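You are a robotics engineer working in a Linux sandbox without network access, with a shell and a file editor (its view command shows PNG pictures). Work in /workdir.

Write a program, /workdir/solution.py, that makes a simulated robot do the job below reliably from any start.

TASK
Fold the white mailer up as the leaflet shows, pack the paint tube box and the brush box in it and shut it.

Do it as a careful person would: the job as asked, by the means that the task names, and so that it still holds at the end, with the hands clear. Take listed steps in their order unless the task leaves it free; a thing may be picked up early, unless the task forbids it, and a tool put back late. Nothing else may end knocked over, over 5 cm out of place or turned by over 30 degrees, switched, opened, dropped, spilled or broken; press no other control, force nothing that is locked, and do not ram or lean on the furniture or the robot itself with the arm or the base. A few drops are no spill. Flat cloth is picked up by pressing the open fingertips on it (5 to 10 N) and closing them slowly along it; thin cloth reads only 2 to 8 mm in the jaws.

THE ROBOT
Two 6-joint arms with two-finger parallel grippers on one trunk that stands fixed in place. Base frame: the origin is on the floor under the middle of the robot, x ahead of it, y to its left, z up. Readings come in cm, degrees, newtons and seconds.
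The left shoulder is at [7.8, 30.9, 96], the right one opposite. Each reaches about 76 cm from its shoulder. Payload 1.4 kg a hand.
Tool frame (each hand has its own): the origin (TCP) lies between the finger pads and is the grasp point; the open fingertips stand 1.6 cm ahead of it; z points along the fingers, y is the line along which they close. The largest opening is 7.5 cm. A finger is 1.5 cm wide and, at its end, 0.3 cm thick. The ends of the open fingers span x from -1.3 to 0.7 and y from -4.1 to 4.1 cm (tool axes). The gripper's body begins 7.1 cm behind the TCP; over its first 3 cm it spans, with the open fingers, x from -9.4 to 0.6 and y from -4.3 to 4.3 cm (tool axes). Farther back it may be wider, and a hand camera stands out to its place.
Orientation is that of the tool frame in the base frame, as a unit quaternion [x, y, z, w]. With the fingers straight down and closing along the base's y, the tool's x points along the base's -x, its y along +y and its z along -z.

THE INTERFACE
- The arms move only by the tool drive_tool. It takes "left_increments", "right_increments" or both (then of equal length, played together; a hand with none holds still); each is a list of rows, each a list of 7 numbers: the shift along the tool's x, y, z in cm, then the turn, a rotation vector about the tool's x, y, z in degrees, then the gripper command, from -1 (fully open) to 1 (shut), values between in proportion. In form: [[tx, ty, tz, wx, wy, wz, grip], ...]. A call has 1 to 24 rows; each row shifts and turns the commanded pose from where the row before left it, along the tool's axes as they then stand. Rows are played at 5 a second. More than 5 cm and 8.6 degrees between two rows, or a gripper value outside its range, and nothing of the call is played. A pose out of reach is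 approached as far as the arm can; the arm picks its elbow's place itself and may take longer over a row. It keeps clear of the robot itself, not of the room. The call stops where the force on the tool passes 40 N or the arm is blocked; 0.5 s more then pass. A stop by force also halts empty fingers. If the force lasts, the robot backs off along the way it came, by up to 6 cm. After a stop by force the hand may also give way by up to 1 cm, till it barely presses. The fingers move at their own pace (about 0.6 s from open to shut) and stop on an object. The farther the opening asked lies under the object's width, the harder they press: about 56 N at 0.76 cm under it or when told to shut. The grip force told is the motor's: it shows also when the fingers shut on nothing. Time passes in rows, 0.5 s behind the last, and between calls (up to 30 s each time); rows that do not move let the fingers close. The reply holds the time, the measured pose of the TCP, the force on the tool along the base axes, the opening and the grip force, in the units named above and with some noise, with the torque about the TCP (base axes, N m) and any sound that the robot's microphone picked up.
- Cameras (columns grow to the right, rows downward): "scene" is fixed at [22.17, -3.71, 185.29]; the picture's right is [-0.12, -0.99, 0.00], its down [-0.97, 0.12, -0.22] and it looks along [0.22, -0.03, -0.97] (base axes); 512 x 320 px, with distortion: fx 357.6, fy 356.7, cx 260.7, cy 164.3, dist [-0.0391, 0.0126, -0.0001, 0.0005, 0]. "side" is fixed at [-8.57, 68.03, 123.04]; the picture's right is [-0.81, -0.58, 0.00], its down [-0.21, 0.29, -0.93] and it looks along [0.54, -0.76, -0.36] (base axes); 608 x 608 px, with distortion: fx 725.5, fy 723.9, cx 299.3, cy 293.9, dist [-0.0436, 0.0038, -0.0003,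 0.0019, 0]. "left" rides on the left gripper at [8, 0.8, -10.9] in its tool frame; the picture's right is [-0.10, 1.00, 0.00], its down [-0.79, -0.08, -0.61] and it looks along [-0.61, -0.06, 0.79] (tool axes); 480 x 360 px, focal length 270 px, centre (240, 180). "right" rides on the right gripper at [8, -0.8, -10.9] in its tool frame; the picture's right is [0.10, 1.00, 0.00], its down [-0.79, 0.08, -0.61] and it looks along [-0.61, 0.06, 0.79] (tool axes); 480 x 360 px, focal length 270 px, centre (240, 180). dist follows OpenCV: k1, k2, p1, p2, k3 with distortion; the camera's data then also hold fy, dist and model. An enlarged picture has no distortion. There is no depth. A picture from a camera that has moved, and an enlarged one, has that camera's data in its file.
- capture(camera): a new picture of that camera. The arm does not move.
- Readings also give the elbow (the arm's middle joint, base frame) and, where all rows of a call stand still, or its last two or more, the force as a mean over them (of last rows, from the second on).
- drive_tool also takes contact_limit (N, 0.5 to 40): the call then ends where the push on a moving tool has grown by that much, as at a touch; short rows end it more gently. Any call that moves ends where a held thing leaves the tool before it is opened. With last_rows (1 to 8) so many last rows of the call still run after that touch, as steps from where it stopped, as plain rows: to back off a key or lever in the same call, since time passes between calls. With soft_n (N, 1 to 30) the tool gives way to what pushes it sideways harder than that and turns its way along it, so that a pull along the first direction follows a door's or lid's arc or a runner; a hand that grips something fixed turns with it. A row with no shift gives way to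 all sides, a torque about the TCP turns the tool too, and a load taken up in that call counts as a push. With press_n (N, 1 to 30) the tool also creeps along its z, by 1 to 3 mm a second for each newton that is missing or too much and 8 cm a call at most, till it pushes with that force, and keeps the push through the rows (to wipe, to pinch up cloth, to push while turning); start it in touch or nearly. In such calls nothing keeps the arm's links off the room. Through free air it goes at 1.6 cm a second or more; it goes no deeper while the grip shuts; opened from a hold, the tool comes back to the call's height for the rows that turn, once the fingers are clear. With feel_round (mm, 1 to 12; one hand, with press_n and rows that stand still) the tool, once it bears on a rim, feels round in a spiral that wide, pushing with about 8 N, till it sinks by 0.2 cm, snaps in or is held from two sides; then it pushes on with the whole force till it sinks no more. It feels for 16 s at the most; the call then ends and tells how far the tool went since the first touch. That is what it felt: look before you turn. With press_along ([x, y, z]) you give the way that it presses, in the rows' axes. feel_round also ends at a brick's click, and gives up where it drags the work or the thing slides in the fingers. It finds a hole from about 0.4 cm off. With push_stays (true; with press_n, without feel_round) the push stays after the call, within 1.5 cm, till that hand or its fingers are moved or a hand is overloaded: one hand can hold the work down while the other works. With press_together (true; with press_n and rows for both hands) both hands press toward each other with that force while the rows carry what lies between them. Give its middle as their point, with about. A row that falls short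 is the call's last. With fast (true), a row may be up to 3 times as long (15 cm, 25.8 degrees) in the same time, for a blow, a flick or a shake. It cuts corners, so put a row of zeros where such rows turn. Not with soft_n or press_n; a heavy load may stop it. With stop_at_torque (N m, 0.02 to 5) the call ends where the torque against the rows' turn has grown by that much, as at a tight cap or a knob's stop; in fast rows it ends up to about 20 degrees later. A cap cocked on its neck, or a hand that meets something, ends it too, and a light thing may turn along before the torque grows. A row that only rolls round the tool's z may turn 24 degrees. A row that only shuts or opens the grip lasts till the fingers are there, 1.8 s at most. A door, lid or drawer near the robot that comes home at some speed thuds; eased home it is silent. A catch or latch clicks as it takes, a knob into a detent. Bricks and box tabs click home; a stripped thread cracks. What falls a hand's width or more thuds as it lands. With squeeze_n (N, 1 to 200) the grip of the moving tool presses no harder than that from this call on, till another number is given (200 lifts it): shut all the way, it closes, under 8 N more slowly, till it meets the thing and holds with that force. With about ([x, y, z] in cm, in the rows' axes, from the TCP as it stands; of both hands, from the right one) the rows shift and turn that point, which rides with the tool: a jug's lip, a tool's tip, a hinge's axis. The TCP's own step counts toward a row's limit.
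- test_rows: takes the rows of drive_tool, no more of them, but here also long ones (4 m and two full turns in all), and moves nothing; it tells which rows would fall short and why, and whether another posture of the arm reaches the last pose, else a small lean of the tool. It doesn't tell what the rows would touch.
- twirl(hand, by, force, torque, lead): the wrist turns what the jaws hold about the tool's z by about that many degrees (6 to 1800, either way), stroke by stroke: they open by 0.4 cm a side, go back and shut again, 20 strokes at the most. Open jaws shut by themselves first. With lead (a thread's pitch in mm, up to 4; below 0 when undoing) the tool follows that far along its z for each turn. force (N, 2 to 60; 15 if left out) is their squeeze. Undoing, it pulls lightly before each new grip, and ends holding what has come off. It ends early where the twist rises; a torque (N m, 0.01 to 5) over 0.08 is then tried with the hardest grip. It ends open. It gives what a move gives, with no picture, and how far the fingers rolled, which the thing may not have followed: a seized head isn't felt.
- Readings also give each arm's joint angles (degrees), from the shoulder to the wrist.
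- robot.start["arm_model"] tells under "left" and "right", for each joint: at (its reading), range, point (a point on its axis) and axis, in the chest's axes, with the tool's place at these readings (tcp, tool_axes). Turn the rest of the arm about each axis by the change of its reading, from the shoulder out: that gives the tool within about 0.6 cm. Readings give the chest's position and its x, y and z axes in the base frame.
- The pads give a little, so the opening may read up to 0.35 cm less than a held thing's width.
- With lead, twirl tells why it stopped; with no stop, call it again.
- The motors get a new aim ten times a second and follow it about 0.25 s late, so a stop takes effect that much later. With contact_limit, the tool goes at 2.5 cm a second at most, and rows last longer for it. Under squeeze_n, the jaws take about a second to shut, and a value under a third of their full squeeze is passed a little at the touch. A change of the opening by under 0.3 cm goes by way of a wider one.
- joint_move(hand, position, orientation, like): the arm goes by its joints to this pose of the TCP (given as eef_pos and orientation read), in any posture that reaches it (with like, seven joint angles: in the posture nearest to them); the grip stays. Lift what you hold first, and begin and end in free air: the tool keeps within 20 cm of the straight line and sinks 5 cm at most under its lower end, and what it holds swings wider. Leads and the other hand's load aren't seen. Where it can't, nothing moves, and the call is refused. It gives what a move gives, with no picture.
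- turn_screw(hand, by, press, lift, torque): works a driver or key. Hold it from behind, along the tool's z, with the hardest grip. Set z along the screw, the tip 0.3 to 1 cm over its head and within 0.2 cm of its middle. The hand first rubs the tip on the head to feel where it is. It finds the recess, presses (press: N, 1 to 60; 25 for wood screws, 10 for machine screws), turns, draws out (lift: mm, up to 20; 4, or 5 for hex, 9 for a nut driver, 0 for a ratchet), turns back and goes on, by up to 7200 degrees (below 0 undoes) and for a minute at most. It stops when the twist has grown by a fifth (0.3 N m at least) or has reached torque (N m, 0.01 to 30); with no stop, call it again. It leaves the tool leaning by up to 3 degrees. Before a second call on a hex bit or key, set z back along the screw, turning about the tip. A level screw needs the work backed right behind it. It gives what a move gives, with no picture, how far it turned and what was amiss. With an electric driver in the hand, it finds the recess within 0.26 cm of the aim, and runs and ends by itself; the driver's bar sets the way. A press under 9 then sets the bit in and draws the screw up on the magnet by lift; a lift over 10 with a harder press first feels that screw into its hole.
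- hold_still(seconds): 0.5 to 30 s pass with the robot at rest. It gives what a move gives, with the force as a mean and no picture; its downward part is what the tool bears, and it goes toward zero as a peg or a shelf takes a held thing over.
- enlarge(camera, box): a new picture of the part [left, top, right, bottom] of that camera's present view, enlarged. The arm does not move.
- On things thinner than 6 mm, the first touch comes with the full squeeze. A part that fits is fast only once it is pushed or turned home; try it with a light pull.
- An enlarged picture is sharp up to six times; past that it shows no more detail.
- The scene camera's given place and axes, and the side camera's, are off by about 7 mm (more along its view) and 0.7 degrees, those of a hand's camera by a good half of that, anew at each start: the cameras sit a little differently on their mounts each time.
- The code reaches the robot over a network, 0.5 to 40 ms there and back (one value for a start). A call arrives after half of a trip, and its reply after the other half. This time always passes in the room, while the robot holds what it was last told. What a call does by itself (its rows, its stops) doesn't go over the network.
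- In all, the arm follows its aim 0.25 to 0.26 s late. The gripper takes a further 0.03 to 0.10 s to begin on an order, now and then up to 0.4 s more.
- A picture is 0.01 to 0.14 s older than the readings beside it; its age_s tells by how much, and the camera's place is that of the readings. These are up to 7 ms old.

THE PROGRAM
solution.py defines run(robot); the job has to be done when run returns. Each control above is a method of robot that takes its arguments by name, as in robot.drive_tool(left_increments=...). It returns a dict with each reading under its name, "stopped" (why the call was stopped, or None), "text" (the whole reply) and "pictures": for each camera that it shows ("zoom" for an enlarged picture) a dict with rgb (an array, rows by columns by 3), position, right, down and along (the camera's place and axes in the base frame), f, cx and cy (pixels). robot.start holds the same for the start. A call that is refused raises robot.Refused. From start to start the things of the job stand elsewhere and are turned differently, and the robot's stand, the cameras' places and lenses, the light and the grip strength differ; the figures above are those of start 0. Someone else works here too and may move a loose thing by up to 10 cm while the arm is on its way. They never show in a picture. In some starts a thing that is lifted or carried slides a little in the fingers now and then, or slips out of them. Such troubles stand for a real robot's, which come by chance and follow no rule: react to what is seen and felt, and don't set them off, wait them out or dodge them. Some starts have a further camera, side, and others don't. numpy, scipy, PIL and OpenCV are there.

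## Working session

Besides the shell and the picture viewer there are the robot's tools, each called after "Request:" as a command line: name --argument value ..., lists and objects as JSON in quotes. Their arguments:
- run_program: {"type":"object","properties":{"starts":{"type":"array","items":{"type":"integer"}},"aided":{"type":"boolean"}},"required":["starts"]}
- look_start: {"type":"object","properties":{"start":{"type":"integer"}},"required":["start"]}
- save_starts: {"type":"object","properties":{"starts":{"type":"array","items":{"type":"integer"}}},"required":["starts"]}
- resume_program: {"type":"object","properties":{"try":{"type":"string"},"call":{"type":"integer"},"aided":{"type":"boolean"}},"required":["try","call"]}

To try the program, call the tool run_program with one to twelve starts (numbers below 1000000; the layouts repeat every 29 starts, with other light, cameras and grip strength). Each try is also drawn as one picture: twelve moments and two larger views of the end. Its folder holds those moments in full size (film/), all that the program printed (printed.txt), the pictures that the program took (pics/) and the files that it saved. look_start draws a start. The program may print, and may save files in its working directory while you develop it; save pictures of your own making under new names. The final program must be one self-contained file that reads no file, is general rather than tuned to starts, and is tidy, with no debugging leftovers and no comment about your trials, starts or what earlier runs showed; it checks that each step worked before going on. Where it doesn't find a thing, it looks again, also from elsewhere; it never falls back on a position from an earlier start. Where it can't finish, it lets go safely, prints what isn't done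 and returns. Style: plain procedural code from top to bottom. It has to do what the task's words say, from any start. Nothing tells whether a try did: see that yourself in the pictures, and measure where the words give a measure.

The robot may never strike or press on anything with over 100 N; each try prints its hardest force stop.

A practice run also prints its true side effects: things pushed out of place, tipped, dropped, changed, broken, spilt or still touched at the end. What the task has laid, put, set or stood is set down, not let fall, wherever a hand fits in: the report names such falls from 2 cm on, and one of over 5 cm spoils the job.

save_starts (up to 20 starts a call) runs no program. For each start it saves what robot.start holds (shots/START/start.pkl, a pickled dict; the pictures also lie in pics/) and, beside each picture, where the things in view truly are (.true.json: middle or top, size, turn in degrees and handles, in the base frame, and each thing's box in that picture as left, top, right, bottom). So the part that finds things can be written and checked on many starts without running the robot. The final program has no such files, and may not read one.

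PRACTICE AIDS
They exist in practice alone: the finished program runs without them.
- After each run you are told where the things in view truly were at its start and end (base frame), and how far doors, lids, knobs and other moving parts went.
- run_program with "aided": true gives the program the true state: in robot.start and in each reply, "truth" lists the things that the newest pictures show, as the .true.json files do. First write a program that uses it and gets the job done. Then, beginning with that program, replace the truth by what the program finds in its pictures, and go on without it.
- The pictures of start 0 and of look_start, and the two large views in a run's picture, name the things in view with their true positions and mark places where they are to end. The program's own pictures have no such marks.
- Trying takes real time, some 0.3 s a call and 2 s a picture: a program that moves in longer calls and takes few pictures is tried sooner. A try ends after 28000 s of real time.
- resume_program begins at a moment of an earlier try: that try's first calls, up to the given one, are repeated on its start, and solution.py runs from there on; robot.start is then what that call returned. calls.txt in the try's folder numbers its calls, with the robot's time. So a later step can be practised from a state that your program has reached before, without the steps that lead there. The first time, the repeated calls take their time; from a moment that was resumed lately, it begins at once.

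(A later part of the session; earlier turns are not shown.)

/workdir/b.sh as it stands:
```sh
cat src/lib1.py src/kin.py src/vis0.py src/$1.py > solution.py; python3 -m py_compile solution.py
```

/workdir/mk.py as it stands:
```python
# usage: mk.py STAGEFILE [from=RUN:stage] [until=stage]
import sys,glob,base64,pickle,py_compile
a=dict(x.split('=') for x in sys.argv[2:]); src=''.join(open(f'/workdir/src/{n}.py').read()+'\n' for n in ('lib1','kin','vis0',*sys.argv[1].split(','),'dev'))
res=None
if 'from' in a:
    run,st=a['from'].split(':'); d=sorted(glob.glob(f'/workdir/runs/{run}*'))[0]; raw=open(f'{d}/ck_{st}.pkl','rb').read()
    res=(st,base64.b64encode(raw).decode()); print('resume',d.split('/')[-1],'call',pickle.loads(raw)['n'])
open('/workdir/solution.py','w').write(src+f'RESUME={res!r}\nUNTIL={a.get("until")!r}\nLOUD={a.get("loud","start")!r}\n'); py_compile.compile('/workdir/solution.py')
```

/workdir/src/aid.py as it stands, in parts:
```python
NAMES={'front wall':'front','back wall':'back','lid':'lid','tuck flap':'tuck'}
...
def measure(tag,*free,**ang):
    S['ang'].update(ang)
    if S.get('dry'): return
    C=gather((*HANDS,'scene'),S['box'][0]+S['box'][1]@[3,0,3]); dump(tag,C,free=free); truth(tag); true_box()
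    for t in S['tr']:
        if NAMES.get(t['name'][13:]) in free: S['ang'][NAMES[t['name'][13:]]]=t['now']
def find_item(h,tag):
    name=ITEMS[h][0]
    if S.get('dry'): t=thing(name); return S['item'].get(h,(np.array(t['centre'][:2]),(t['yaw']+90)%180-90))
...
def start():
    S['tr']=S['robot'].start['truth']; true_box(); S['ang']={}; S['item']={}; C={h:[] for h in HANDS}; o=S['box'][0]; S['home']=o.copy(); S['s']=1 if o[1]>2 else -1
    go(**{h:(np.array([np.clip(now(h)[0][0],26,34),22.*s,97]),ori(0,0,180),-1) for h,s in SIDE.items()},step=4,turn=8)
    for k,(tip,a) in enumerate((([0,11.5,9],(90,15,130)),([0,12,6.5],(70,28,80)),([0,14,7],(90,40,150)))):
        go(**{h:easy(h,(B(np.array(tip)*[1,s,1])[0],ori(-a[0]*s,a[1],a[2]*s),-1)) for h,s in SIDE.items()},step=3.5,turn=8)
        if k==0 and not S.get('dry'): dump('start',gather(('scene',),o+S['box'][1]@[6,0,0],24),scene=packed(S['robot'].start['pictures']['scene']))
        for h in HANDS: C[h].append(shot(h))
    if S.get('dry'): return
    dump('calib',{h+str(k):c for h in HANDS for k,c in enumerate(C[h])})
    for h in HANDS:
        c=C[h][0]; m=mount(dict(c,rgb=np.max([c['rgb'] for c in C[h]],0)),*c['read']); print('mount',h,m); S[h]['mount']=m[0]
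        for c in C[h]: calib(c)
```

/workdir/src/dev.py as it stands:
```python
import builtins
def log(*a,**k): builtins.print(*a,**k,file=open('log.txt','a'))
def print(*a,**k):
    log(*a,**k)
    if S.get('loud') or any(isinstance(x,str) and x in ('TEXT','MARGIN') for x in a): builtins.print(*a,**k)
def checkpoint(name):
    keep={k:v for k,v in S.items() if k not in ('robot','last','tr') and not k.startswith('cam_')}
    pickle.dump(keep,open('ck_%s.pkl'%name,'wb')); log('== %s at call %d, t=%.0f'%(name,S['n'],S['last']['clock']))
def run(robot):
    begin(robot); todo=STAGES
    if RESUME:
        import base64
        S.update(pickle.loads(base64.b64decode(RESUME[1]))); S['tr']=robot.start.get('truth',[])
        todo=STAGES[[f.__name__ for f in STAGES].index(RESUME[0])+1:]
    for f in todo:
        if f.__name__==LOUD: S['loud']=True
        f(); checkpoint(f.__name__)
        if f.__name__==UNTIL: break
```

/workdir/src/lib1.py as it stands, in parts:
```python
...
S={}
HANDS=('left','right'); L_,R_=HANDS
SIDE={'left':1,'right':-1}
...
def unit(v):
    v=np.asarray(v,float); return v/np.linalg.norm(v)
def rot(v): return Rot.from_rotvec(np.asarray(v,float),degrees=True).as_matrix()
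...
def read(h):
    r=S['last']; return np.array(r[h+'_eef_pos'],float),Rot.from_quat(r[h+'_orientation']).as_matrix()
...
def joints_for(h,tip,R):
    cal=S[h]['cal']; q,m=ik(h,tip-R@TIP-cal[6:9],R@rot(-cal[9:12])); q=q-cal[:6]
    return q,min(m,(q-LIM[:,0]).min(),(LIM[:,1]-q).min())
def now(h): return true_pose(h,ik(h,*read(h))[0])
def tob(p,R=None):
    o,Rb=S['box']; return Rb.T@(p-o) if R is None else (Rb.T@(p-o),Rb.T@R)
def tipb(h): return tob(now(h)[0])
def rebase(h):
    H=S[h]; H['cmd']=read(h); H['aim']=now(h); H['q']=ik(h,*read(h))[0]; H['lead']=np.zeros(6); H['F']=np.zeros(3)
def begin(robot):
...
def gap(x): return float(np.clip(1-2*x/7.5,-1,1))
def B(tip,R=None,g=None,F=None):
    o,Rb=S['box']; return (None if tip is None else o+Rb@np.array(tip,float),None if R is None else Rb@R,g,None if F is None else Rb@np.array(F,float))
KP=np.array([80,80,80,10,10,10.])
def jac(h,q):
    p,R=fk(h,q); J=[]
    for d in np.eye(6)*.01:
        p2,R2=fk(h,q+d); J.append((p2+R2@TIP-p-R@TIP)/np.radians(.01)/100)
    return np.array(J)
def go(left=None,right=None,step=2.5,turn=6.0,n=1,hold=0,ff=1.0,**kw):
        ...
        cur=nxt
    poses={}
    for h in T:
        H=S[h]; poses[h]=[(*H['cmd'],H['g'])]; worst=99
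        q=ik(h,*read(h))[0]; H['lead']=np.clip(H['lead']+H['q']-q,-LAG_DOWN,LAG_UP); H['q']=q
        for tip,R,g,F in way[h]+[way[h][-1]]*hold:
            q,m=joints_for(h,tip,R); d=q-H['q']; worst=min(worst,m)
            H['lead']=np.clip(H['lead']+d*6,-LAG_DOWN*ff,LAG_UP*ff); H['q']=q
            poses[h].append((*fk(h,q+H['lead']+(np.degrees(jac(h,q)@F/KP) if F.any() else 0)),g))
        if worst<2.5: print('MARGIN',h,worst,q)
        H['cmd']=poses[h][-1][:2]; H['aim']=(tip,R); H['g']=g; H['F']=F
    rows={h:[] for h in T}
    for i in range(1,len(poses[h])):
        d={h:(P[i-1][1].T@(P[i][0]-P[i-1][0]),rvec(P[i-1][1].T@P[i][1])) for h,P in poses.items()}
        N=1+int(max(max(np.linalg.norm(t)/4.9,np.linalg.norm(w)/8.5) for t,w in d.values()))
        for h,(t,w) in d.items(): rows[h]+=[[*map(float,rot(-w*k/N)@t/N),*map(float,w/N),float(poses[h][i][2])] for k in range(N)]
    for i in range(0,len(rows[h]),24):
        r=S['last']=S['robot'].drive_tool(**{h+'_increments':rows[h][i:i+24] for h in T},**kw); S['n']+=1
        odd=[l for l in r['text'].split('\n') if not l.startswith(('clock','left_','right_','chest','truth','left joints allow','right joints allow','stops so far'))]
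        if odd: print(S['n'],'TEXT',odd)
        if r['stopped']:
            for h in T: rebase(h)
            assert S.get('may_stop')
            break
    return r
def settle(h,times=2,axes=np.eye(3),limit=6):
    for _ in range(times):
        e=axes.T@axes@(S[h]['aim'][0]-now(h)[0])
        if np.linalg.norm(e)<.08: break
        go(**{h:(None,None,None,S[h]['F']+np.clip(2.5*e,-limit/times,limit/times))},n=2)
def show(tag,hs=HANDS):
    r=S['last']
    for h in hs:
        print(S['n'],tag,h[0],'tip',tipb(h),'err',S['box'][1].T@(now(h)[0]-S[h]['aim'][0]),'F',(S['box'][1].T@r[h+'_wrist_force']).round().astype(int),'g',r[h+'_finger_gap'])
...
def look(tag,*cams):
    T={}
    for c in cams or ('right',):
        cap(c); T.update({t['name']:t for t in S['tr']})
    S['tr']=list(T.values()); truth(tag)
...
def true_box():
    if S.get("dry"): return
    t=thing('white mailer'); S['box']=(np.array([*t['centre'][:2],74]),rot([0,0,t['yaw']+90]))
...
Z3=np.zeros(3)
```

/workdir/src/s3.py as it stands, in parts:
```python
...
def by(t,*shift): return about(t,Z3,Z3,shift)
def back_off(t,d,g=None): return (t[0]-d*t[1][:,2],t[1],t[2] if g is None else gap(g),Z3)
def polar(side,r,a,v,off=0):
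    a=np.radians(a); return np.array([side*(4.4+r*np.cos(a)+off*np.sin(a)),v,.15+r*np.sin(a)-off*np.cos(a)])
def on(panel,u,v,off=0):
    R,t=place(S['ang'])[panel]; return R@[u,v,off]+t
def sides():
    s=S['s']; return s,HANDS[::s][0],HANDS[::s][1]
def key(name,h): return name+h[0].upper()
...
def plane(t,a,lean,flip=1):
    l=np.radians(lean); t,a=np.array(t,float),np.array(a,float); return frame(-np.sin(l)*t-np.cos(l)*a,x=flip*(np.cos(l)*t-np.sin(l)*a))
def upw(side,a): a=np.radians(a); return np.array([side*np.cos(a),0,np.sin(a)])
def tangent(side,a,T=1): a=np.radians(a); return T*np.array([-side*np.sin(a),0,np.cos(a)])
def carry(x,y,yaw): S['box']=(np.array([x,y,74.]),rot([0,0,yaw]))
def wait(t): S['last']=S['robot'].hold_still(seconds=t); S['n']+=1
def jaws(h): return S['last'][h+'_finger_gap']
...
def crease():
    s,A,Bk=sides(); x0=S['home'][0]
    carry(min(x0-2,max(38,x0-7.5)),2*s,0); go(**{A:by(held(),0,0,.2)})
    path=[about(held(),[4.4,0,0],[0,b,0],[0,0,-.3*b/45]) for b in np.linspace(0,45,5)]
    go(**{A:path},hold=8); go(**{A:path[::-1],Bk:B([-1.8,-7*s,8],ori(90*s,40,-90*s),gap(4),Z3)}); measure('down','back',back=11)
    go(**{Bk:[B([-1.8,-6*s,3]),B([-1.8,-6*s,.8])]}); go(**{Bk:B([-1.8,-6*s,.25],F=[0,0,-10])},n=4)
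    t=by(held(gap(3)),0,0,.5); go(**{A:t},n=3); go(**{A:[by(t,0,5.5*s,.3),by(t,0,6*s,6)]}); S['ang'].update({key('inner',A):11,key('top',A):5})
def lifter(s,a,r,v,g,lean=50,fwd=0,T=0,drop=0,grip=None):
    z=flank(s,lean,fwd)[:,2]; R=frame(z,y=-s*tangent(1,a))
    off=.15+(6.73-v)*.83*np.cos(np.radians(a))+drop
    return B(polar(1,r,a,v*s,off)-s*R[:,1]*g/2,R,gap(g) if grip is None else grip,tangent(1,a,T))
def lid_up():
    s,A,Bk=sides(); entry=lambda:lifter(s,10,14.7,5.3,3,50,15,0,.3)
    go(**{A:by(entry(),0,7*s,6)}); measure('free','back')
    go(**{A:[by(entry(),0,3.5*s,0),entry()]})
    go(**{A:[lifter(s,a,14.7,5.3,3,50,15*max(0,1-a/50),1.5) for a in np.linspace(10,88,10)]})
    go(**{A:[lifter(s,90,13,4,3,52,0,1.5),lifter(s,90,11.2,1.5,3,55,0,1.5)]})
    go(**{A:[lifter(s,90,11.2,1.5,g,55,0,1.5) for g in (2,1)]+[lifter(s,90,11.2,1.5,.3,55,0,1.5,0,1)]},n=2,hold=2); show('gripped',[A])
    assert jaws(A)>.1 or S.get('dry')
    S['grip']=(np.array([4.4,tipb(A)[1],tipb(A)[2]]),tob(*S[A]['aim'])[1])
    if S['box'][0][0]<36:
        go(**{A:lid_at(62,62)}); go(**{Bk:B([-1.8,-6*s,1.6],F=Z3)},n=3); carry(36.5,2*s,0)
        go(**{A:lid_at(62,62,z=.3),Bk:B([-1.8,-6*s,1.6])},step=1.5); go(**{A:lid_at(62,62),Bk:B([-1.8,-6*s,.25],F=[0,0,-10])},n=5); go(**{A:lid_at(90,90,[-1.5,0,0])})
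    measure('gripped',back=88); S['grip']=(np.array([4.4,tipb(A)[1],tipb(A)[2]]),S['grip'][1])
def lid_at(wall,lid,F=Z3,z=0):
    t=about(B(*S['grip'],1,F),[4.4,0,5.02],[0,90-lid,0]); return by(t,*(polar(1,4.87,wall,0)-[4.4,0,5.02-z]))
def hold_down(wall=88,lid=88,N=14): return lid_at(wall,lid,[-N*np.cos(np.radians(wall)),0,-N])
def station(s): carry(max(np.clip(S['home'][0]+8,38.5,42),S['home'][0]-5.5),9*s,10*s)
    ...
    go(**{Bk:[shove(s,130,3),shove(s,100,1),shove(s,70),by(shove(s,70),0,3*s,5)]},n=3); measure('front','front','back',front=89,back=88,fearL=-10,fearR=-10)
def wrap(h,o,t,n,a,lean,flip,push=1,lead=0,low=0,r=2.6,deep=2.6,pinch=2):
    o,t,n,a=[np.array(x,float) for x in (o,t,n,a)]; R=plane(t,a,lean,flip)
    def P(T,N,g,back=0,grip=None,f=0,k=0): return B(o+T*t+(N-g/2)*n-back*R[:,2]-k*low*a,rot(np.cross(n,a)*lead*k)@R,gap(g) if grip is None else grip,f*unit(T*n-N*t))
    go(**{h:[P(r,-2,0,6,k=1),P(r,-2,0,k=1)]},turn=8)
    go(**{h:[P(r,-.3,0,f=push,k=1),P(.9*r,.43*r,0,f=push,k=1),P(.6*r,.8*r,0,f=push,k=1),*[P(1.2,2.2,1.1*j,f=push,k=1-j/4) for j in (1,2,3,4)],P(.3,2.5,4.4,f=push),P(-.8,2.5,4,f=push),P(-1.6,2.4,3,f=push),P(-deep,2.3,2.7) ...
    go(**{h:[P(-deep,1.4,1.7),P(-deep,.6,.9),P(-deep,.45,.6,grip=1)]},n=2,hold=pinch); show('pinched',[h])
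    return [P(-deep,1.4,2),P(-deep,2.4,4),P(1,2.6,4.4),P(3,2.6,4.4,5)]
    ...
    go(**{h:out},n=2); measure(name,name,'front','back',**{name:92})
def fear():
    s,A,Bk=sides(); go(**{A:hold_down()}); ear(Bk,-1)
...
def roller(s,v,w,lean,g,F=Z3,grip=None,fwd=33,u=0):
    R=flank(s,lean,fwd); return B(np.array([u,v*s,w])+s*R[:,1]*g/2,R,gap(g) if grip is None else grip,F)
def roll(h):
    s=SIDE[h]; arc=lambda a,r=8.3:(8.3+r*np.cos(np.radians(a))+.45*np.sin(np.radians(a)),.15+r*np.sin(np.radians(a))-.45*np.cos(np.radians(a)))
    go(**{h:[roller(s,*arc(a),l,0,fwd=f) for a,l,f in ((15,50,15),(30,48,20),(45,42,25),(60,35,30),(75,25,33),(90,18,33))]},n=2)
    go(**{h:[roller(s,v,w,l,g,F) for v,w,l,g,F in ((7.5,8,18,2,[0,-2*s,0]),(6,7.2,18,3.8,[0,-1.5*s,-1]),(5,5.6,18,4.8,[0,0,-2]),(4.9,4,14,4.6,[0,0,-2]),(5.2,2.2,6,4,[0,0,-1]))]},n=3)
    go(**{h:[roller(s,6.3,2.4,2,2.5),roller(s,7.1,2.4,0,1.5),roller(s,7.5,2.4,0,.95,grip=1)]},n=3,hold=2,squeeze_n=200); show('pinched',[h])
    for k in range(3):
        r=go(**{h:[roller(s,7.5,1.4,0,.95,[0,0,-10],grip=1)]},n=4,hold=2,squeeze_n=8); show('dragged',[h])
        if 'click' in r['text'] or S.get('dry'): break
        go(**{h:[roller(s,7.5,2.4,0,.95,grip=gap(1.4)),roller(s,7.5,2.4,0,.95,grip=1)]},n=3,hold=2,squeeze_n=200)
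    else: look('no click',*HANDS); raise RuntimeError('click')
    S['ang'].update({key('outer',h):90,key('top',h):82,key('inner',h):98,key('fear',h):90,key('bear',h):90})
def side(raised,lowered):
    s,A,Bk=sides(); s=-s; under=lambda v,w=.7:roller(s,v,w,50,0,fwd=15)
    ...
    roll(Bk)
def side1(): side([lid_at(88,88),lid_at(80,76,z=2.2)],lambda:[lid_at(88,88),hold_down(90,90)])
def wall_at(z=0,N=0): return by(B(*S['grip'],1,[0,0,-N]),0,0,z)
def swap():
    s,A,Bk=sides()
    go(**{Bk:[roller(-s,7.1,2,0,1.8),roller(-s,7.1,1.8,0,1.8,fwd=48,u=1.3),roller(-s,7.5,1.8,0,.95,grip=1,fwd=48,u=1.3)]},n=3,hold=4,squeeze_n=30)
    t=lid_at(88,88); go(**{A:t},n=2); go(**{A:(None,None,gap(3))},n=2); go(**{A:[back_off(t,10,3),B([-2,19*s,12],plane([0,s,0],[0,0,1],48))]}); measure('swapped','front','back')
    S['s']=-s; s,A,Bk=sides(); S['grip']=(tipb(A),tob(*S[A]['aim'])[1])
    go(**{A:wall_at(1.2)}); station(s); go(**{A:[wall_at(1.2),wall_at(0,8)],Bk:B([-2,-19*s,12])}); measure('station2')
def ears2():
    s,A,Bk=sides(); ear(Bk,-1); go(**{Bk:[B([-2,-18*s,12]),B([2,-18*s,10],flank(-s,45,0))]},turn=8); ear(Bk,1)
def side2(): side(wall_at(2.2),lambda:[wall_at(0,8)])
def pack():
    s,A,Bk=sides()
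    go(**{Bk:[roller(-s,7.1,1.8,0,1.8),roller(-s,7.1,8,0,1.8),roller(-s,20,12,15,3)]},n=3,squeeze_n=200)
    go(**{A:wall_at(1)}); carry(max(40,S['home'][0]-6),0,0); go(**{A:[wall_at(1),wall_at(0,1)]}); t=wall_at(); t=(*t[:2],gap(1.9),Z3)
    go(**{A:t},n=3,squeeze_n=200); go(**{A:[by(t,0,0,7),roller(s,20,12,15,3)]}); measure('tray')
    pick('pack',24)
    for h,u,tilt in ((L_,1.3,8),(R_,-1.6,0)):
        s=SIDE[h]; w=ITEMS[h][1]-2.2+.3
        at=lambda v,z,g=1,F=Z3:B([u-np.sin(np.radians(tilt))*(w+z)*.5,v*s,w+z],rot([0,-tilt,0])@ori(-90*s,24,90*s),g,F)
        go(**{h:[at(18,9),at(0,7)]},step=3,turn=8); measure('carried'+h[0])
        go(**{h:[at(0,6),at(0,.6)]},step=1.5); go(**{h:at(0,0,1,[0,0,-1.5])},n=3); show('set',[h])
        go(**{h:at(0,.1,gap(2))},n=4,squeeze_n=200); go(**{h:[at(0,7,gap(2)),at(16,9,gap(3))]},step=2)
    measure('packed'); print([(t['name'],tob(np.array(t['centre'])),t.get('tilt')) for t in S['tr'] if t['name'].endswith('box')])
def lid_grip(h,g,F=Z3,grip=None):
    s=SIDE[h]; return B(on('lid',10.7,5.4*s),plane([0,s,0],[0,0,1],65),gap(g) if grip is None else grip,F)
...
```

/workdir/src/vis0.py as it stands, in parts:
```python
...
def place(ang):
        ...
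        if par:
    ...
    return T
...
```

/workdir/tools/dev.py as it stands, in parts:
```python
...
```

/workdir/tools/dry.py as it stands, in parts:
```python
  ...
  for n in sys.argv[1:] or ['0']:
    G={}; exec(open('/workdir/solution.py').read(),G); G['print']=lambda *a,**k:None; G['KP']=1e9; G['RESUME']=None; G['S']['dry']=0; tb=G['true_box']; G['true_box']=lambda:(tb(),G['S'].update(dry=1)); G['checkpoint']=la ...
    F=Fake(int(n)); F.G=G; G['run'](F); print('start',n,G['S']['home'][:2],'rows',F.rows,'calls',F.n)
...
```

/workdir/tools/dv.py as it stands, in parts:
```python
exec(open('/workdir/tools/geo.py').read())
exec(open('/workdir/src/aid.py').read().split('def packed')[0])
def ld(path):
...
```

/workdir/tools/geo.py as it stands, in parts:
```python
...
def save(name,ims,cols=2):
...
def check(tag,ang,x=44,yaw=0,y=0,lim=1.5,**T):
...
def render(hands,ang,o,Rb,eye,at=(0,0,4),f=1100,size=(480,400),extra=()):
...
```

```bash
cd /workdir; python3 - <<'E'
s=open('src/lib1.py').read()
s=s.replace("H['lead']=np.zeros(6); H['F']=np.zeros(3)","H['lead']=np.zeros(6); H['F']=np.zeros(3); H['bias']=np.zeros(3)")
s=s.replace("(np.degrees(jac(h,q)@F/KP) if F.any() else 0)","(np.degrees(jac(h,q)@(F+H['bias'])/KP) if (F+H['bias']).any() else 0)")
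s=s.replace("""        if r['stopped']:
            for h in T: rebase(h)
            assert S.get('may_stop')
            break
    return r""","""        if 'out of reach' in r['text']:
            for h in T:
                try: S['last']=S['robot'].joint_move(hand=h,position=list(r[h+'_eef_pos']),orientation=list(r[h+'_orientation'])); S['n']+=1; rebase(h); S[h]['cmd']=(np.array(r[h+'_eef_pos']),Rot.from_quat(r[h+'_orientation']).as_matrix())
                except S['robot'].Refused as e: print('TEXT',e); rebase(h)
            break
        if r['stopped']:
            for h in T: rebase(h)
            assert S.get('may_stop')
            break
    if not S.get('dry'): trace(S['n'],*['%s %s e%s F%s g%.2f'%(h[0],tipb(h),S['box'][1].T@(now(h)[0]-S[h]['aim'][0]),(S['box'][1].T@r[h+'_wrist_force']).round().astype(int),r[h+'_finger_gap']) for h in HANDS])
    return r""")
a=s.index('def settle'); b=s.index('def show')
s=s[:a]+'''def servo(h,skip=(0,0,0),tol=.25,times=3,limit=6):
    k=S['box'][1]@np.array(skip,float)
    for _ in range(times):
        e=S[h]['aim'][0]-now(h)[0]; e-=k*(k@e)
        if np.linalg.norm(e)<tol or S.get('dry'): break
        b=S[h]['bias']+2.5*e; S[h]['bias']=b*min(1,limit/np.linalg.norm(b)); go(**{h:()},n=2)
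'''+s[b:]
open('src/lib1.py','w').write(s)
s=open('src/dev.py').read()
s=s.replace("def print(","def trace(*a): builtins.print(*a,file=open('trace.txt','a'))\ndef print(").replace("    log(*a,**k)\n","    log(*a,**k); trace('#',*a)\n")
open('src/dev.py','w').write(s)
s=open('src/aid.py').read()
s=s.replace("S['ang'][NAMES[t['name'][13:]]]=t['now']\n","S['ang'][NAMES[t['name'][13:]]]=t['now']\n    if S.get('holder'): retake(S['holder'])\n")
s=s.replace("    S['tr']=S['robot'].start['truth']; true_box();","    S['tr']=S['robot'].start['truth']; true_box();")
open('src/aid.py','w').write(s)

s=open('src/s3.py').read()
s=s.replace("""def on(panel,u,v,off=0):
    R,t=place(S['ang'])[panel]; return R@[u,v,off]+t""","""def axes(panel,**ang): return place({**S['ang'],**ang})[panel][0].T
def on(panel,u,v,off=0,**ang):
    R,t=place({**S['ang'],**ang})[panel]; return R@[u,v,off]+t
def retake(h):
    p,R=tob(*now(h)); q,Q=S['grip']; d=np.arctan2(np.cross(Q[:,1],R[:,1])[2],Q[:2,1]@R[:2,1])
    S['grip']=(np.array([q[0] if q[2]>8 else p[0],p[1],q[2]]),rot([0,0,np.degrees(d)])@Q)""")
s=s.replace("carry(min(x0-2,max(38,x0-7.5)),2*s,0)","carry(max(29.8,min(x0-2,max(38,x0-7.5))),2*s,0)")
a=s.index('def lid_up'); b=s.index("    S['grip']=(np.array([4.4,tipb(A)[1]")
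s=s[:a]+'''def lid_up():
    s,A,Bk=sides(); S['ang']['back']=14
    at=lambda a,g,T=0,drop=0:lifter(s,a,14.7,5.3,g,50,15*max(0,1-(a-10)/40),T,drop)
    for k in range(3):
        a=S['ang']['back']-4; go(**{A:by(at(a,5),0,7*s,6)}); measure('free','back'); a=max(10,S['ang']['back']-4)
        go(**{A:[by(at(a,5,0,.3),0,5*s,0),at(a,5,0,.3)]})
        go(**{A:[at(b,max(3,5-.07*(b-a)),1.5) for b in np.linspace(a,88,10)]})
        go(**{A:[lifter(s,90,13,4,3,52,0,1.5),lifter(s,90,11.2,1.5,3,55,0,1.5)]})
        go(**{A:[lifter(s,90,11.2,1.5,g,55,0,1.5) for g in (2,1)]+[lifter(s,90,11.2,1.5,.3,55,0,1.5,0,1)]},n=2,hold=2); show('gripped',[A])
        if jaws(A)>.1 or S.get('dry'): break
        go(**{A:[lifter(s,60,11.2,1.5,1,55),lifter(s,40,12,14,1,55)]}); S['ang']['back']=42; print('TEXT','LID MISSED')
    else: raise RuntimeError('lid')
'''+s[b:]
s=s.replace("    measure('gripped',back=88); S['grip']=(np.array([4.4,tipb(A)[1],tipb(A)[2]]),S['grip'][1])","    S['holder']=A; measure('gripped',back=88)")
s=s.replace("def hold_down(wall=88,lid=88,N=14): return lid_at(wall,lid,[-N*np.cos(np.radians(wall)),0,-N])","def hold_down(wall=88,lid=88,N=14,side=0): return lid_at(wall,lid,[-N*np.cos(np.radians(wall)),-side*S['s'],-N])")
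s=s.replace("def side1(): side([lid_at(88,88),lid_at(80,76,z=2.2)],lambda:[lid_at(88,88),hold_down(90,90)])","def side1(): side([lid_at(88,88),lid_at(80,76,z=2.2)],lambda:[lid_at(88,88),hold_down(90,90,18,1.5)])")
s=s.replace("def wall_at(z=0,N=0): return by(B(*S['grip'],1,[0,0,-N]),0,0,z)","def wall_at(z=0,N=0,side=0): return by(B(*S['grip'],1,[0,-side*S['s'],-N]),0,0,z)")
s=s.replace("lambda:[wall_at(0,8)])","lambda:[wall_at(0,13,1.5)])")
a=s.index('def wrap'); b=s.index('def fear')
s=s[:a]+'''def wrap(h,o,t,n,a,lean,flip,k,lead=0,low=0,r=3.,pinch=2):
    o,t,n,a=[np.array(x,float) for x in (o,t,n,a)]; R=plane(t,a,lean,flip)
    def P(T,N,g,F=Z3,back=0,fade=0,grip=None): return B(o+T*t+(N-g/2)*n-back*R[:,2]-fade*low*a,rot(np.cross(n,a)*lead*fade)@R,gap(g) if grip is None else grip,F)
    def arc(angle,r,g,fade=0):
        c,s=np.cos(np.radians(angle)),np.sin(np.radians(angle)); return P(r*c,r*s,g,(k*(min(angle,110)+8)/r+.4)*(c*n-s*t),0,fade)
    go(**{h:[P(r,-2,0,Z3,6,1),P(r,-2,0,Z3,0,1)]},turn=8)
    go(**{h:[arc(b,r,0,1) for b in (-6,28,56)]},n=2); servo(h,a)
    go(**{h:[arc(56+2*j,r,1.15*j,1-j/4) for j in (1,2,3,4)]},n=2); servo(h,a)
    go(**{h:[arc(82,r-.1,4.7),arc(102,r-.15,4.6)]},n=2); servo(h,a,.35)
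    go(**{h:[arc(122,3.05,4),arc(137,3.5,3.2)]},n=2); servo(h,a,.45,1); S[h]['bias']=Z3
    go(**{h:[P(-2.6,1.4,1.7),P(-2.6,.6,.9),P(-2.6,.45,.6,grip=1)]},n=2,hold=pinch); show('pinched',[h])
    ok=jaws(h)>.33 or S.get('dry')
    go(**{h:[P(-2.6,1.4,2),P(-2.6,2.4,4),P(1,2.6,4.4),P(3,2.6,4.4,Z3,5)]},n=2)
    return ok
def ear(h,side):
    s=SIDE[h]; name=key('fear' if side<0 else 'bear',h)
    for k in range(3):
        wall=S['ang']['front' if side<0 else 'back']
        ok=wrap(h,polar(side,2.5,wall,8*s),[0,s,0],tangent(side,wall),upw(side,wall),*((48,1,.07,18,1,3.1) if side<0 else (42,-1,.07,0,0,2.9)))
        measure(name,name,'front','back',**{name:92 if ok else 20})
        if S['ang'][name]>75: return
        print('TEXT','EAR MISSED')
    raise RuntimeError('ear')
'''+s[b:]
s=s.replace("((7.5,8,18,2,[0,-2*s,0]),(6,7.2,18,3.8,[0,-1.5*s,-1]),(5,5.6,18,4.8,[0,0,-2]),(4.9,4,14,4.6,[0,0,-2]),(5.2,2.2,6,4,[0,0,-1]))]},n=3)",
"""((7.3,8.2,18,2,[0,-2*s,0]),(5.7,7.4,18,4,[0,-1.5*s,-1]),(4.5,5.7,18,5.3,[0,0,-2]))]},n=3); servo(h,(1,0,0),.4,2,4)
    go(**{h:[roller(s,4.4,4,14,5.1,[0,0,-2.5]),roller(s,5,2.3,6,4.2,[0,s,-1])]},n=3); servo(h,(1,0,0),.5,2,5); S[h]['bias']=Z3""")
s=s.replace("n=3,hold=2,squeeze_n=200); show('pinched',[h])\n","""n=3,hold=2,squeeze_n=200); show('pinched',[h])
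    o,Rb=S['box']; S['box']=(o+Rb@[0,tipb(h)[1]-7.95*s,0],Rb); retake(S['holder'])
""")
s=s.replace("measure('swapped','front','back')","S['holder']=None; measure('swapped','front','back')")
s=s.replace("S['grip']=(tipb(A),tob(*S[A]['aim'])[1])\n","S['grip']=(tipb(A),tob(*S[A]['aim'])[1]); S['holder']=A\n")
s=s.replace("go(**{A:t},n=3,squeeze_n=200); go(**{A:[by(t,0,0,7)","S['holder']=None; go(**{A:t},n=3,squeeze_n=200); go(**{A:[by(t,0,0,7)")
a=s.index('def lid_grip')
s=s[:a]+'''def top_grip(h,g,F=Z3,grip=None):
    s=SIDE[h]; return B(on('lid',16.3,1*s),plane([0,s,0],axes('lid')[0],32),gap(g) if grip is None else grip,F)
def wings():
    S['ang']['lid']=3
    for h,other in ((L_,R_),(R_,L_)):
        s=SIDE[h]; name=key('wing',h); ready=B([5,17*s,14],plane([0,s,0],[0,0,1],62),1,Z3)
        go(**{other:[by(top_grip(other,5),0,-8*s,8),back_off(top_grip(other,5),7)],h:ready},turn=8); measure('lid','lid','back')
        go(**{other:top_grip(other,5)}); go(**{other:[top_grip(other,2),top_grip(other,.3,Z3,1)]},n=3,hold=1)
        go(**{other:top_grip(other,.3,[0,-s*-1.5,-13],1)},n=2); show('top',[other])
        for k in range(3):
            measure('held','lid','back',name); along,across,normal=axes('lid')
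            ok=wrap(h,on('lid',13.6,7.27*s),[0,s,0],normal,along,65,1,.12,r=2.9); measure(name,name,'lid',**{name:98 if ok else 20})
            if S['ang'][name]>85: break
            print('TEXT','WING MISSED')
        else: raise RuntimeError('wing')
        go(**{other:top_grip(other,.3,Z3,1)},n=2); go(**{other:[top_grip(other,4),back_off(top_grip(other,4),8)]},n=3)
def rim(h,out=0,up=0,N=0):
    s=SIDE[h]; return roller(s,7.85+out,5.2+up,35,1.1,[0,0,-N],fwd=20,u=-1)
def tuck_grip(h,lid,tuck,g=None,N=0):
    s=SIDE[h]; return B(on('tuck',20,1*s,lid=lid,tuck=tuck),plane([0,s,0],axes('tuck',lid=lid,tuck=tuck)[0],42),1 if g is None else gap(g),[0,0,-N])
def straddle(h,lid,lead,trail,N=0,grip=None):
    s=SIDE[h]; t,_,n=axes('lid',lid=lid); lead,trail=[T*t+N*n for T,N in (lead,trail)]; y=unit(lead-trail)
    return B(on('lid',17.8,1*s,lid=lid)+(lead+trail)/2,plane([0,s,0],np.cross([0,1,0],y),52),gap(np.linalg.norm(lead-trail)) if grip is None else grip,[0,0,-N])
def tuck():
    A,Bk=L_,R_; s=1
    go(**{A:[rim(A,8,9),rim(A,3,3)],Bk:[by(tuck_grip(Bk,3,0,5),0,-8,5),back_off(tuck_grip(Bk,3,0,5),5)]},turn=8); measure('rim','lid','back','wingL','wingR')
    l=S['ang']['lid']; go(**{A:[rim(A,1.5,.4),rim(A,0,.4),rim(A,0,0,9)],Bk:tuck_grip(Bk,l,0,5)},n=3); show('rim',[A])
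    go(**{Bk:[tuck_grip(Bk,l,0,2),tuck_grip(Bk,l,0)]},n=3,hold=1); show('tuck',[Bk])
    go(**{Bk:[tuck_grip(Bk,l,t,None,N) for l,t,N in ((-5,25,2),(-12,50,4),(-18,75,6),(-22,100,8),(-24,128,9))]},n=2); show('bent',[Bk]); look('bent',A); wait(20); look('bent',A)
    go(**{Bk:[tuck_grip(Bk,-5,85,None,2),tuck_grip(Bk,33,62),tuck_grip(Bk,12,62)]},n=3); t=tuck_grip(Bk,12,62,3)
    go(**{Bk:[t,back_off(t,6),by(back_off(t,6),0,0,5)]},n=3); measure('bent','lid','tuck',lid=11,tuck=62)
    l,a=S['ang']['lid'],S['ang']['tuck']; arc=lambda a,r:(r*np.cos(np.radians(a)),r*np.sin(np.radians(a)))
    t=straddle(Bk,l,arc(a-16,3.1),(-1,-1.2)); go(**{Bk:[back_off(t,6),t]})
    go(**{Bk:[straddle(Bk,l+5,arc(a,3),(-1.2,-.2),.5),straddle(Bk,l+8,arc(85,3),(-1.6,-.2),3)]},n=3); servo(Bk,(0,1,0),.4,2,4); look('knee',A)
    go(**{Bk:[straddle(Bk,l+8,arc(110,3),(-2.2,-.2),3),straddle(Bk,l+6,arc(135,3.2),(-2.6,-.2),1)]},n=3); S[Bk]['bias']=Z3
    go(**{Bk:[straddle(Bk,l+4,(-2.7,1.2),(-2.7,-.2)),straddle(Bk,l+4,(-2.7,.45),(-2.7,-.15),0,1)]},n=3,hold=2); show('pinched',[Bk]); look('tuck',A); wait(10)
    t=straddle(Bk,l,(-1,3.4),(-1.5,-.8)); go(**{Bk:[straddle(Bk,l,(-2.7,1.6),(-2.7,-.4)),straddle(Bk,l,(-2.2,3),(-2.2,-.8)),t,back_off(t,7)]},n=2)
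    measure('tuck','lid','tuck','wingL','wingR','front','back',tuck=100)
def pusher(h,a,F=Z3,r=7,off=.6): s=SIDE[h]; return B(on('back',9.3,0)+r*upw(1,90+a)-off*tangent(1,90+a),plane([0,s,0],[0,0,1],45),1,F)
def close():
    A,Bk=L_,R_; l=S['ang']['lid']-12
    go(**{Bk:[by(pusher(Bk,l),1,-3,6),pusher(Bk,l)]})
    go(**{Bk:[pusher(Bk,a,tangent(1,90+a,1.5)) for a in np.linspace(l,55,7)]},n=2); measure('half','lid','tuck',lid=55)
    for a in (65,75,85):
        go(**{Bk:pusher(Bk,a,tangent(1,90+a,2.5))},n=3); look('closing',*HANDS)
    go(**{Bk:pusher(Bk,91,[0,0,-5])},n=4,hold=3); measure('closed','lid'); show('closed',[Bk])
    go(**{Bk:pusher(Bk,91,[0,0,-14])},n=4,hold=3); look('pressed',*HANDS); show('closed',[Bk])
    go(**{Bk:[pusher(Bk,85),by(pusher(Bk,85),0,-10,9)]},n=3); go(**{A:[rim(A,0,.5),rim(A,8,8)]},n=3); measure('shut',lid=90); wait(20); look('end','scene',*HANDS)
STAGES=[start,park,scoop,crease,lid_up,zfold,front,over,fear,bear,side1,swap,ears2,side2,pack,wings,tuck,close]
'''
open('src/s4.py','w').write(s)
E
sed -i "s/G\['checkpoint'\]=lambda n:None/G['checkpoint']=lambda n:None; G['trace']=lambda *a:None/" tools/dry.py
python3 mk.py aid,s4 loud=wings; time python3 tools/dry.py 0 7 15
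```

```text
start 0 [41.1 -4.9] rows 1302 calls 202
   tuck:5 reach -29.5 r [40, 66, 132, -117, 87, -98]
   tuck:6 reach -33.6 r [53, 60, 149, -122, 101, -93]
   tuck:6 body 1.5 r
   tuck:9 reach -5.3 r [15, 61, 39, 93, 31, -66]
start 7 [28.4  5. ] rows 1325 calls 208
   side2:0 hh 1.5 wrists
   tuck:5 reach -29.5 r [40, 66, 132, -117, 87, -98]
   tuck:6 reach -33.6 r [53, 60, 149, -122, 101, -93]
   tuck:6 body 1.5 r
   tuck:9 reach -5.3 r [15, 61, 39, 93, 31, -66]
start 15 [49.   3.8] rows 1302 calls 202
   tuck:5 reach -24.1 r [36, 66, 127, -112, 84, -98]
   tuck:6 reach -28.4 r [48, 59, 146, -116, 96, -93]
   tuck:9 reach -18.4 r [14, 74, 14, 106, 32, -67]
real	1m11.235s
user	1m1.830s
sys	0m1.884s
```

```bash
cd /workdir; cat > tools/c3.py <<'E'
exec(open('/workdir/tools/geo.py').read()); exec(open('/workdir/src/s4.py').read().split('STAGES')[0])
for h in HANDS: S[h]={'cal':np.zeros(12)}
S['ang']=dict(back=87,front=83,wingL=100,wingR=100,**{k+n:v for n in 'LR' for k,v in dict(fear=90,bear=90,outer=90,top=86,inner=94).items()})
def tg(lid,tuck,lean): return B(on('tuck',20,-1,lid=lid,tuck=tuck),plane([0,-1,0],axes('tuck',lid=lid,tuck=tuck)[0],lean))[:2]
def st(lid,lead,trail,lean):
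    t,_,n=axes('lid',lid=lid); lead,trail=[T*t+N*n for T,N in (lead,trail)]; y=unit(lead-trail)
    return B(on('lid',17.8,-1,lid=lid)+(lead+trail)/2,plane([0,-1,0],np.cross([0,1,0],y),lean))[:2]
for x in (38,41,44):
 for y in (0,5,10):
  for yaw in (-10,0,10):
    carry(x,y,yaw); m=lambda p:joints_for('right',*p)[1]
    print(x,y,yaw,'bend',[round(m(tg(-42,128,l))) for l in (35,45,55)],'start',[round(m(tg(0,0,l))) for l in (35,45,55)],'back',[round(m(tg(33,55,l))) for l in (35,45,55)],'entry',[round(m(st(11,(2.15,2.2),(-1,-1.2),l))) for l in (45,55,65)],'rim',round(joints_for('left',*rim('left')[:2])[1]))
E
python3 tools/c3.py
```

```text
38 0 -10 bend [-2, -7, -11] start [46, 52, 44] back [-11, -19, -25] entry [30, 27, 22] rim 49
38 0 0 bend [-3, -7, -8] start [37, 48, 38] back [-19, -25, -28] entry [9, 26, 19] rim 40
38 0 10 bend [-3, -4, -3] start [27, 35, 35] back [-24, -27, -27] entry [-21, -2, 13] rim 32
38 5 -10 bend [6, 0, -4] start [46, 55, 48] back [-1, -8, -15] entry [34, 29, 26] rim 48
38 5 0 bend [4, 0, -2] start [36, 50, 41] back [-8, -14, -18] entry [11, 27, 21] rim 37
38 5 10 bend [4, 2, 2] start [25, 37, 37] back [-13, -17, -18] entry [-23, 1, 18] rim 29
38 10 -10 bend [14, 8, 3] start [43, 58, 52] back [8, 1, -5] entry [36, 32, 30] rim 48
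38 10 0 bend [12, 7, 5] start [31, 50, 45] back [2, -4, -8] entry [-1, 28, 23] rim 37
38 10 10 bend [11, 8, 7] start [8, 34, 39] back [-3, -7, -10] entry [-42, -8, 19] rim 28
41 0 -10 bend [2, -3, -5] start [41, 51, 43] back [-9, -15, -20] entry [22, 27, 22] rim 57
41 0 0 bend [1, -2, -2] start [31, 43, 38] back [-15, -19, -22] entry [-12, 16, 19] rim 47
41 0 10 bend [2, 1, 2] start [20, 28, 34] back [-19, -21, -20] entry [-36, -18, -1] rim 39
41 5 -10 bend [9, 4, 1] start [40, 54, 47] back [1, -6, -11] entry [27, 29, 25] rim 55
41 5 0 bend [8, 5, 3] start [30, 44, 40] back [-5, -10, -13] entry [-12, 24, 20] rim 45
41 5 10 bend [8, 6, 7] start [9, 29, 36] back [-9, -12, -13] entry [-51, -24, 9] rim 36
41 10 -10 bend [17, 11, 7] start [30, 56, 50] back [10, 3, -2] entry [15, 31, 29] rim 52
41 10 0 bend [15, 11, 9] start [8, 39, 43] back [4, -1, -5] entry [-28, 13, 22] rim 45
41 10 10 bend [15, 12, 12] start [-15, 9, 34] back [-1, -4, -6] entry [-69, -37, 4] rim 35
44 0 -10 bend [6, 2, 0] start [35, 50, 42] back [-5, -11, -15] entry [10, 27, 21] rim 58
44 0 0 bend [6, 4, 3] start [24, 36, 37] back [-11, -14, -16] entry [-29, -2, 18] rim 55
44 0 10 bend [6, 6, 8] start [3, 19, 28] back [-13, -15, -14] entry [-64, -43, -20] rim 46
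44 5 -10 bend [13, 8, 5] start [30, 51, 46] back [3, -3, -7] entry [1, 28, 24] rim 55
44 5 0 bend [12, 9, 8] start [7, 34, 40] back [-2, -6, -9] entry [-41, -5, 20] rim 53
44 5 10 bend [12, 11, 12] start [-16, 3, 23] back [-5, -8, -8] entry [-79, -53, -22] rim 43
44 10 -10 bend [20, 15, 11] start [6, 41, 49] back [12, 6, 1] entry [-13, 30, 28] rim 52
44 10 0 bend [19, 15, 13] start [-16, 14, 42] back [6, 2, -1] entry [-56, -16, 22] rim 53
44 10 10 bend [18, 17, 17] start [-39, -16, 7] back [2, 0, -1] entry [-96, -66, -28] rim 43
```

```bash
cd /workdir; python3 - <<'E'
s=open('src/s4.py').read()
s=s.replace("carry(max(40,S['home'][0]-6),0,0)","carry(max(41,S['home'][0]-6),10,-10)")
s=s.replace("((-5,25,2),(-12,50,4),(-18,75,6),(-22,100,8),(-24,128,9))","((-6,25,1),(-15,50,3),(-24,75,4),(-32,100,5),(-38,130,6))")
s=s.replace("[tuck_grip(Bk,-5,85,None,2),tuck_grip(Bk,33,62),tuck_grip(Bk,12,62)]","[tuck_grip(Bk,-10,85,None,2),tuck_grip(Bk,27,60),tuck_grip(Bk,6,62)]").replace("t=tuck_grip(Bk,12,62,3)","t=tuck_grip(Bk,6,62,3)").replace("lid=11,tuck=62","lid=6,tuck=62")
s=s.replace("np.cross([0,1,0],y),52)","np.cross([0,1,0],y),56)").replace("straddle(Bk,l+5,","straddle(Bk,l+6,").replace("straddle(Bk,l+8,","straddle(Bk,l+11,")
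open('src/s4.py','w').write(s)
E
python3 mk.py aid,s4 loud=wings; (python3 tools/dry.py 0 7 & python3 tools/dry.py 15; wait)
cat > tools/c3.py <<'E'
exec(open('/workdir/tools/geo.py').read()); exec(open('/workdir/src/s4.py').read().split('STAGES')[0])
for h in HANDS: S[h]={'cal':np.zeros(12)}
S['ang']=dict(back=87,front=83,wingL=100,wingR=100,**{k+n:v for n in 'LR' for k,v in dict(fear=90,bear=90,outer=90,top=86,inner=94).items()})
carry(41,10,-10); ims=[]
def ck(tag,ang,**T):
    r=check(tag,{**S['ang'],**ang},41,-10,10,lim=.8,**{h:(*tob(*t[:2]),max(.3,(1-t[2])*3.75)) for h,t in T.items()}); ims.append(render(*r,eye=(-25,-35,30),at=(2,0,8),f=700,size=(360,300)))
arc=lambda a,r:(r*np.cos(np.radians(a)),r*np.sin(np.radians(a)))
ck('g0',dict(lid=3),right=tuck_grip(R_,3,0),left=rim(L_))
ck('g1',dict(lid=-38,tuck=130),right=tuck_grip(R_,-38,130),left=rim(L_))
ck('g2',dict(lid=27,tuck=60),right=tuck_grip(R_,27,60),left=rim(L_))
ck('s0',dict(lid=6,tuck=62),right=straddle(R_,6,arc(46,3.1),(-1,-1.2)),left=rim(L_))
ck('s1',dict(lid=17,tuck=110),right=straddle(R_,17,arc(110,3),(-2.2,-.2)),left=rim(L_))
ck('s2',dict(lid=10,tuck=172),right=straddle(R_,10,(-2.7,.45),(-2.7,-.15)),left=rim(L_))
ck('p0',dict(lid=10,tuck=100),right=pusher(R_,7),left=rim(L_))
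ck('p1',dict(lid=93,tuck=92,wingL=91,wingR=91),right=pusher(R_,90),left=rim(L_))
save('a',ims,4)
E
python3 tools/c3.py
```

```text
start 15 [49.   3.8] rows 1303 calls 202
   pack:3 hh 1.4 wristR
   pack:4 hh 0.8 wristR
   wings:4 reach -31.0 l [-12, 75, 21, 119, 34, -130]
   wings:9 reach -33.2 l [-10, 80, 14, 121, 33, -131]
start 0 [41.1 -4.9] rows 1300 calls 202
   wings:4 reach -19.6 l [-12, 63, 45, 108, 35, -131]
   wings:9 reach -19.0 l [-10, 68, 41, 107, 31, -132]
   tuck:5 reach 2.9 r [52, 60, 115, -85, 110, -90]
start 7 [28.4  5. ] rows 1327 calls 208
   side2:0 hh 1.5 wrists
   pack:3 hh -0.7 wristR
   pack:4 hh -1.0 wristR
   wings:4 reach -19.6 l [-12, 63, 45, 108, 35, -131]
   wings:9 reach -19.0 l [-10, 68, 41, 107, 31, -132]
   tuck:5 reach 2.9 r [52, 60, 115, -85, 110, -90]
g0 | r room 18.1 tab 17.1 tuck:-0.0(f+1_0) | l room 14.7 tab 5.9 fearL:0.6(f+1_0) outerL:0.2(f+1_0) topL:-0.1(f-1_0) innerL:-0.1(f-1_0) | hh 9.8 body/f+1_0
g1 | r room 1.6 tab 7.3 tuck:-0.0(f+1_0) | l room 14.7 tab 5.9 fearL:0.6(f+1_0) outerL:0.2(f+1_0) topL:-0.1(f-1_0) innerL:-0.1(f-1_0) | hh 6.0 f-1_1/f+1_3
g2 | r room 2.6 tab 9.4 tuck:-0.0(f+1_0) | l room 14.7 tab 5.9 fearL:0.6(f+1_0) outerL:0.2(f+1_0) topL:-0.1(f-1_0) innerL:-0.1(f-1_0) | hh 8.1 f-1_0/f-1_0
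s0 | r room 9.2 tab 11.6 lid:0.7(f-1_0) tuck:0.2(f+1_0) | l room 14.7 tab 5.9 fearL:0.6(f+1_0) outerL:0.2(f+1_0) topL:-0.1(f-1_0) innerL:-0.1(f-1_0) | hh 10.3 body/f+1_0
s1 | r room 16.4 tab 9.9 lid:-0.1(f-1_0) tuck:-0.1(f+1_0) | l room 14.7 tab 5.9 fearL:0.6(f+1_0) outerL:0.2(f+1_0) topL:-0.1(f-1_0) innerL:-0.1(f-1_0) | hh 9.6 f-1_2/f+1_0
s2 | r room 19.0 tab 9.3 lid:-0.0(f-1_0) tuck:-0.1(f+1_0) | l room 14.7 tab 5.9 fearL:0.6(f+1_0) outerL:0.2(f+1_0) topL:-0.1(f-1_0) innerL:-0.1(f-1_0) | hh 9.1 f-1_1/f+1_0
p0 | r room 20.0 tab 13.3 lid:-0.1(f+1_0) tuck:0.1(f+1_0) | l room 14.7 tab 5.9 fearL:0.6(f+1_0) outerL:0.2(f+1_0) topL:-0.1(f-1_0) innerL:-0.1(f-1_0) | hh 8.6 f-1_1/f+1_0
p1 | r room 20.5 tab 6.8 lid:0.0(f+1_0) | l room 14.7 tab 5.9 lid:0.3(f-1_0) fearL:0.6(f+1_0) outerL:0.2(f+1_0) topL:-0.1(f-1_0) innerL:-0.1(f-1_0) wingL:0.2(f-1_0) | hh 7.0 f-1_0/f+1_0
```

View /workdir/v/a.png

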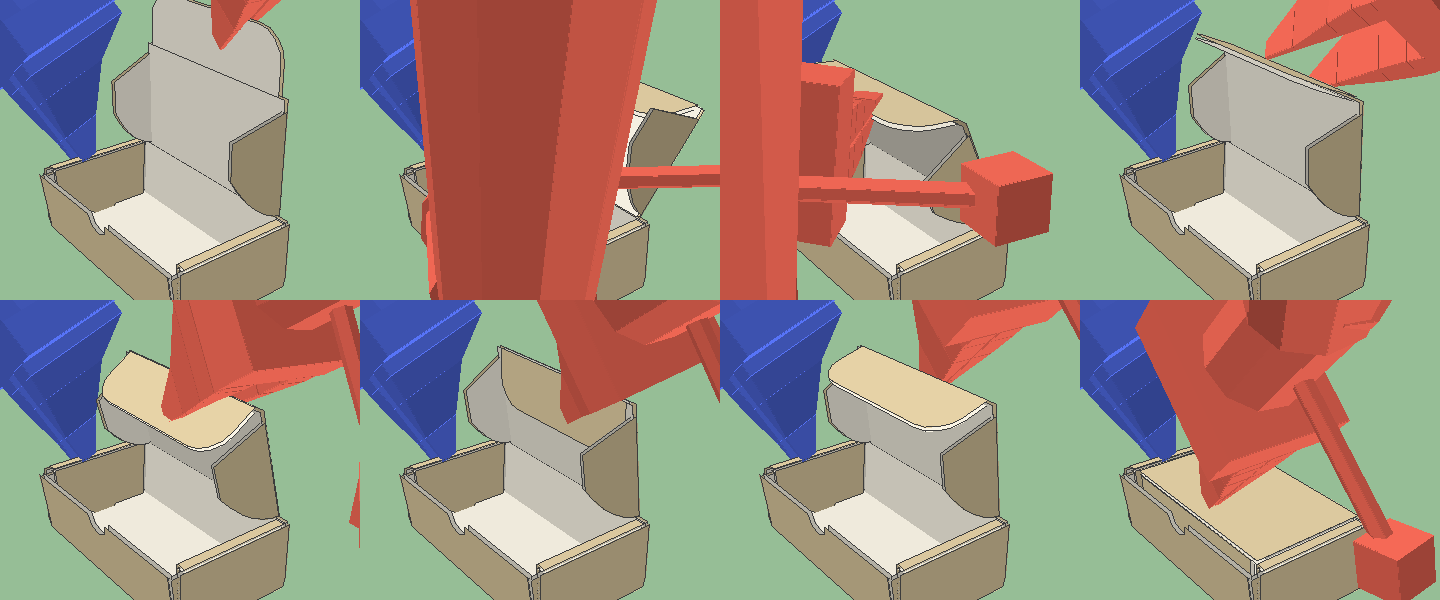

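```bash
cd /workdir; python3 - <<'E'
s=open('src/s4.py').read()
s=s.replace("carry(max(41,S['home'][0]-6),10,-10)","carry(max(40,S['home'][0]-6),0,0)")
s=s.replace("for h,other in ((L_,R_),(R_,L_)):","for h,other in ((R_,L_),(L_,R_)):")
s=s.replace("""        go(**{other:top_grip(other,.3,Z3,1)},n=2); go(**{other:[top_grip(other,4)""","""        go(**{other:top_grip(other,.3,Z3,1)},n=2)
        if h==L_: carry(max(42,S['home'][0]-6),10,-10); go(**{h:rim(h,9,9),other:top_grip(other,.3,Z3,1)},step=1)
        go(**{other:[top_grip(other,4)""")
s=s.replace("go(**{A:[rim(A,8,9),rim(A,3,3)],Bk:[by(tuck_grip(Bk,3,0,5),0,-8,5),back_off(tuck_grip(Bk,3,0,5),5)]},turn=8)","go(**{A:rim(A,3,3),Bk:back_off(tuck_grip(Bk,3,0,5),5)},turn=8)")
s=s.replace("[0,-s*-1.5,-13]","[0,1.5*s,-13]")
open('src/s4.py','w').write(s)
E
python3 mk.py aid,s4 loud=wings; (python3 tools/dry.py 0 7 & python3 tools/dry.py 15; wait)
```

```text
start 15 [49.   3.8] rows 1300 calls 203
start 0 [41.1 -4.9] rows 1300 calls 203
start 7 [28.4  5. ] rows 1323 calls 209
   side2:0 hh 1.5 wrists
```

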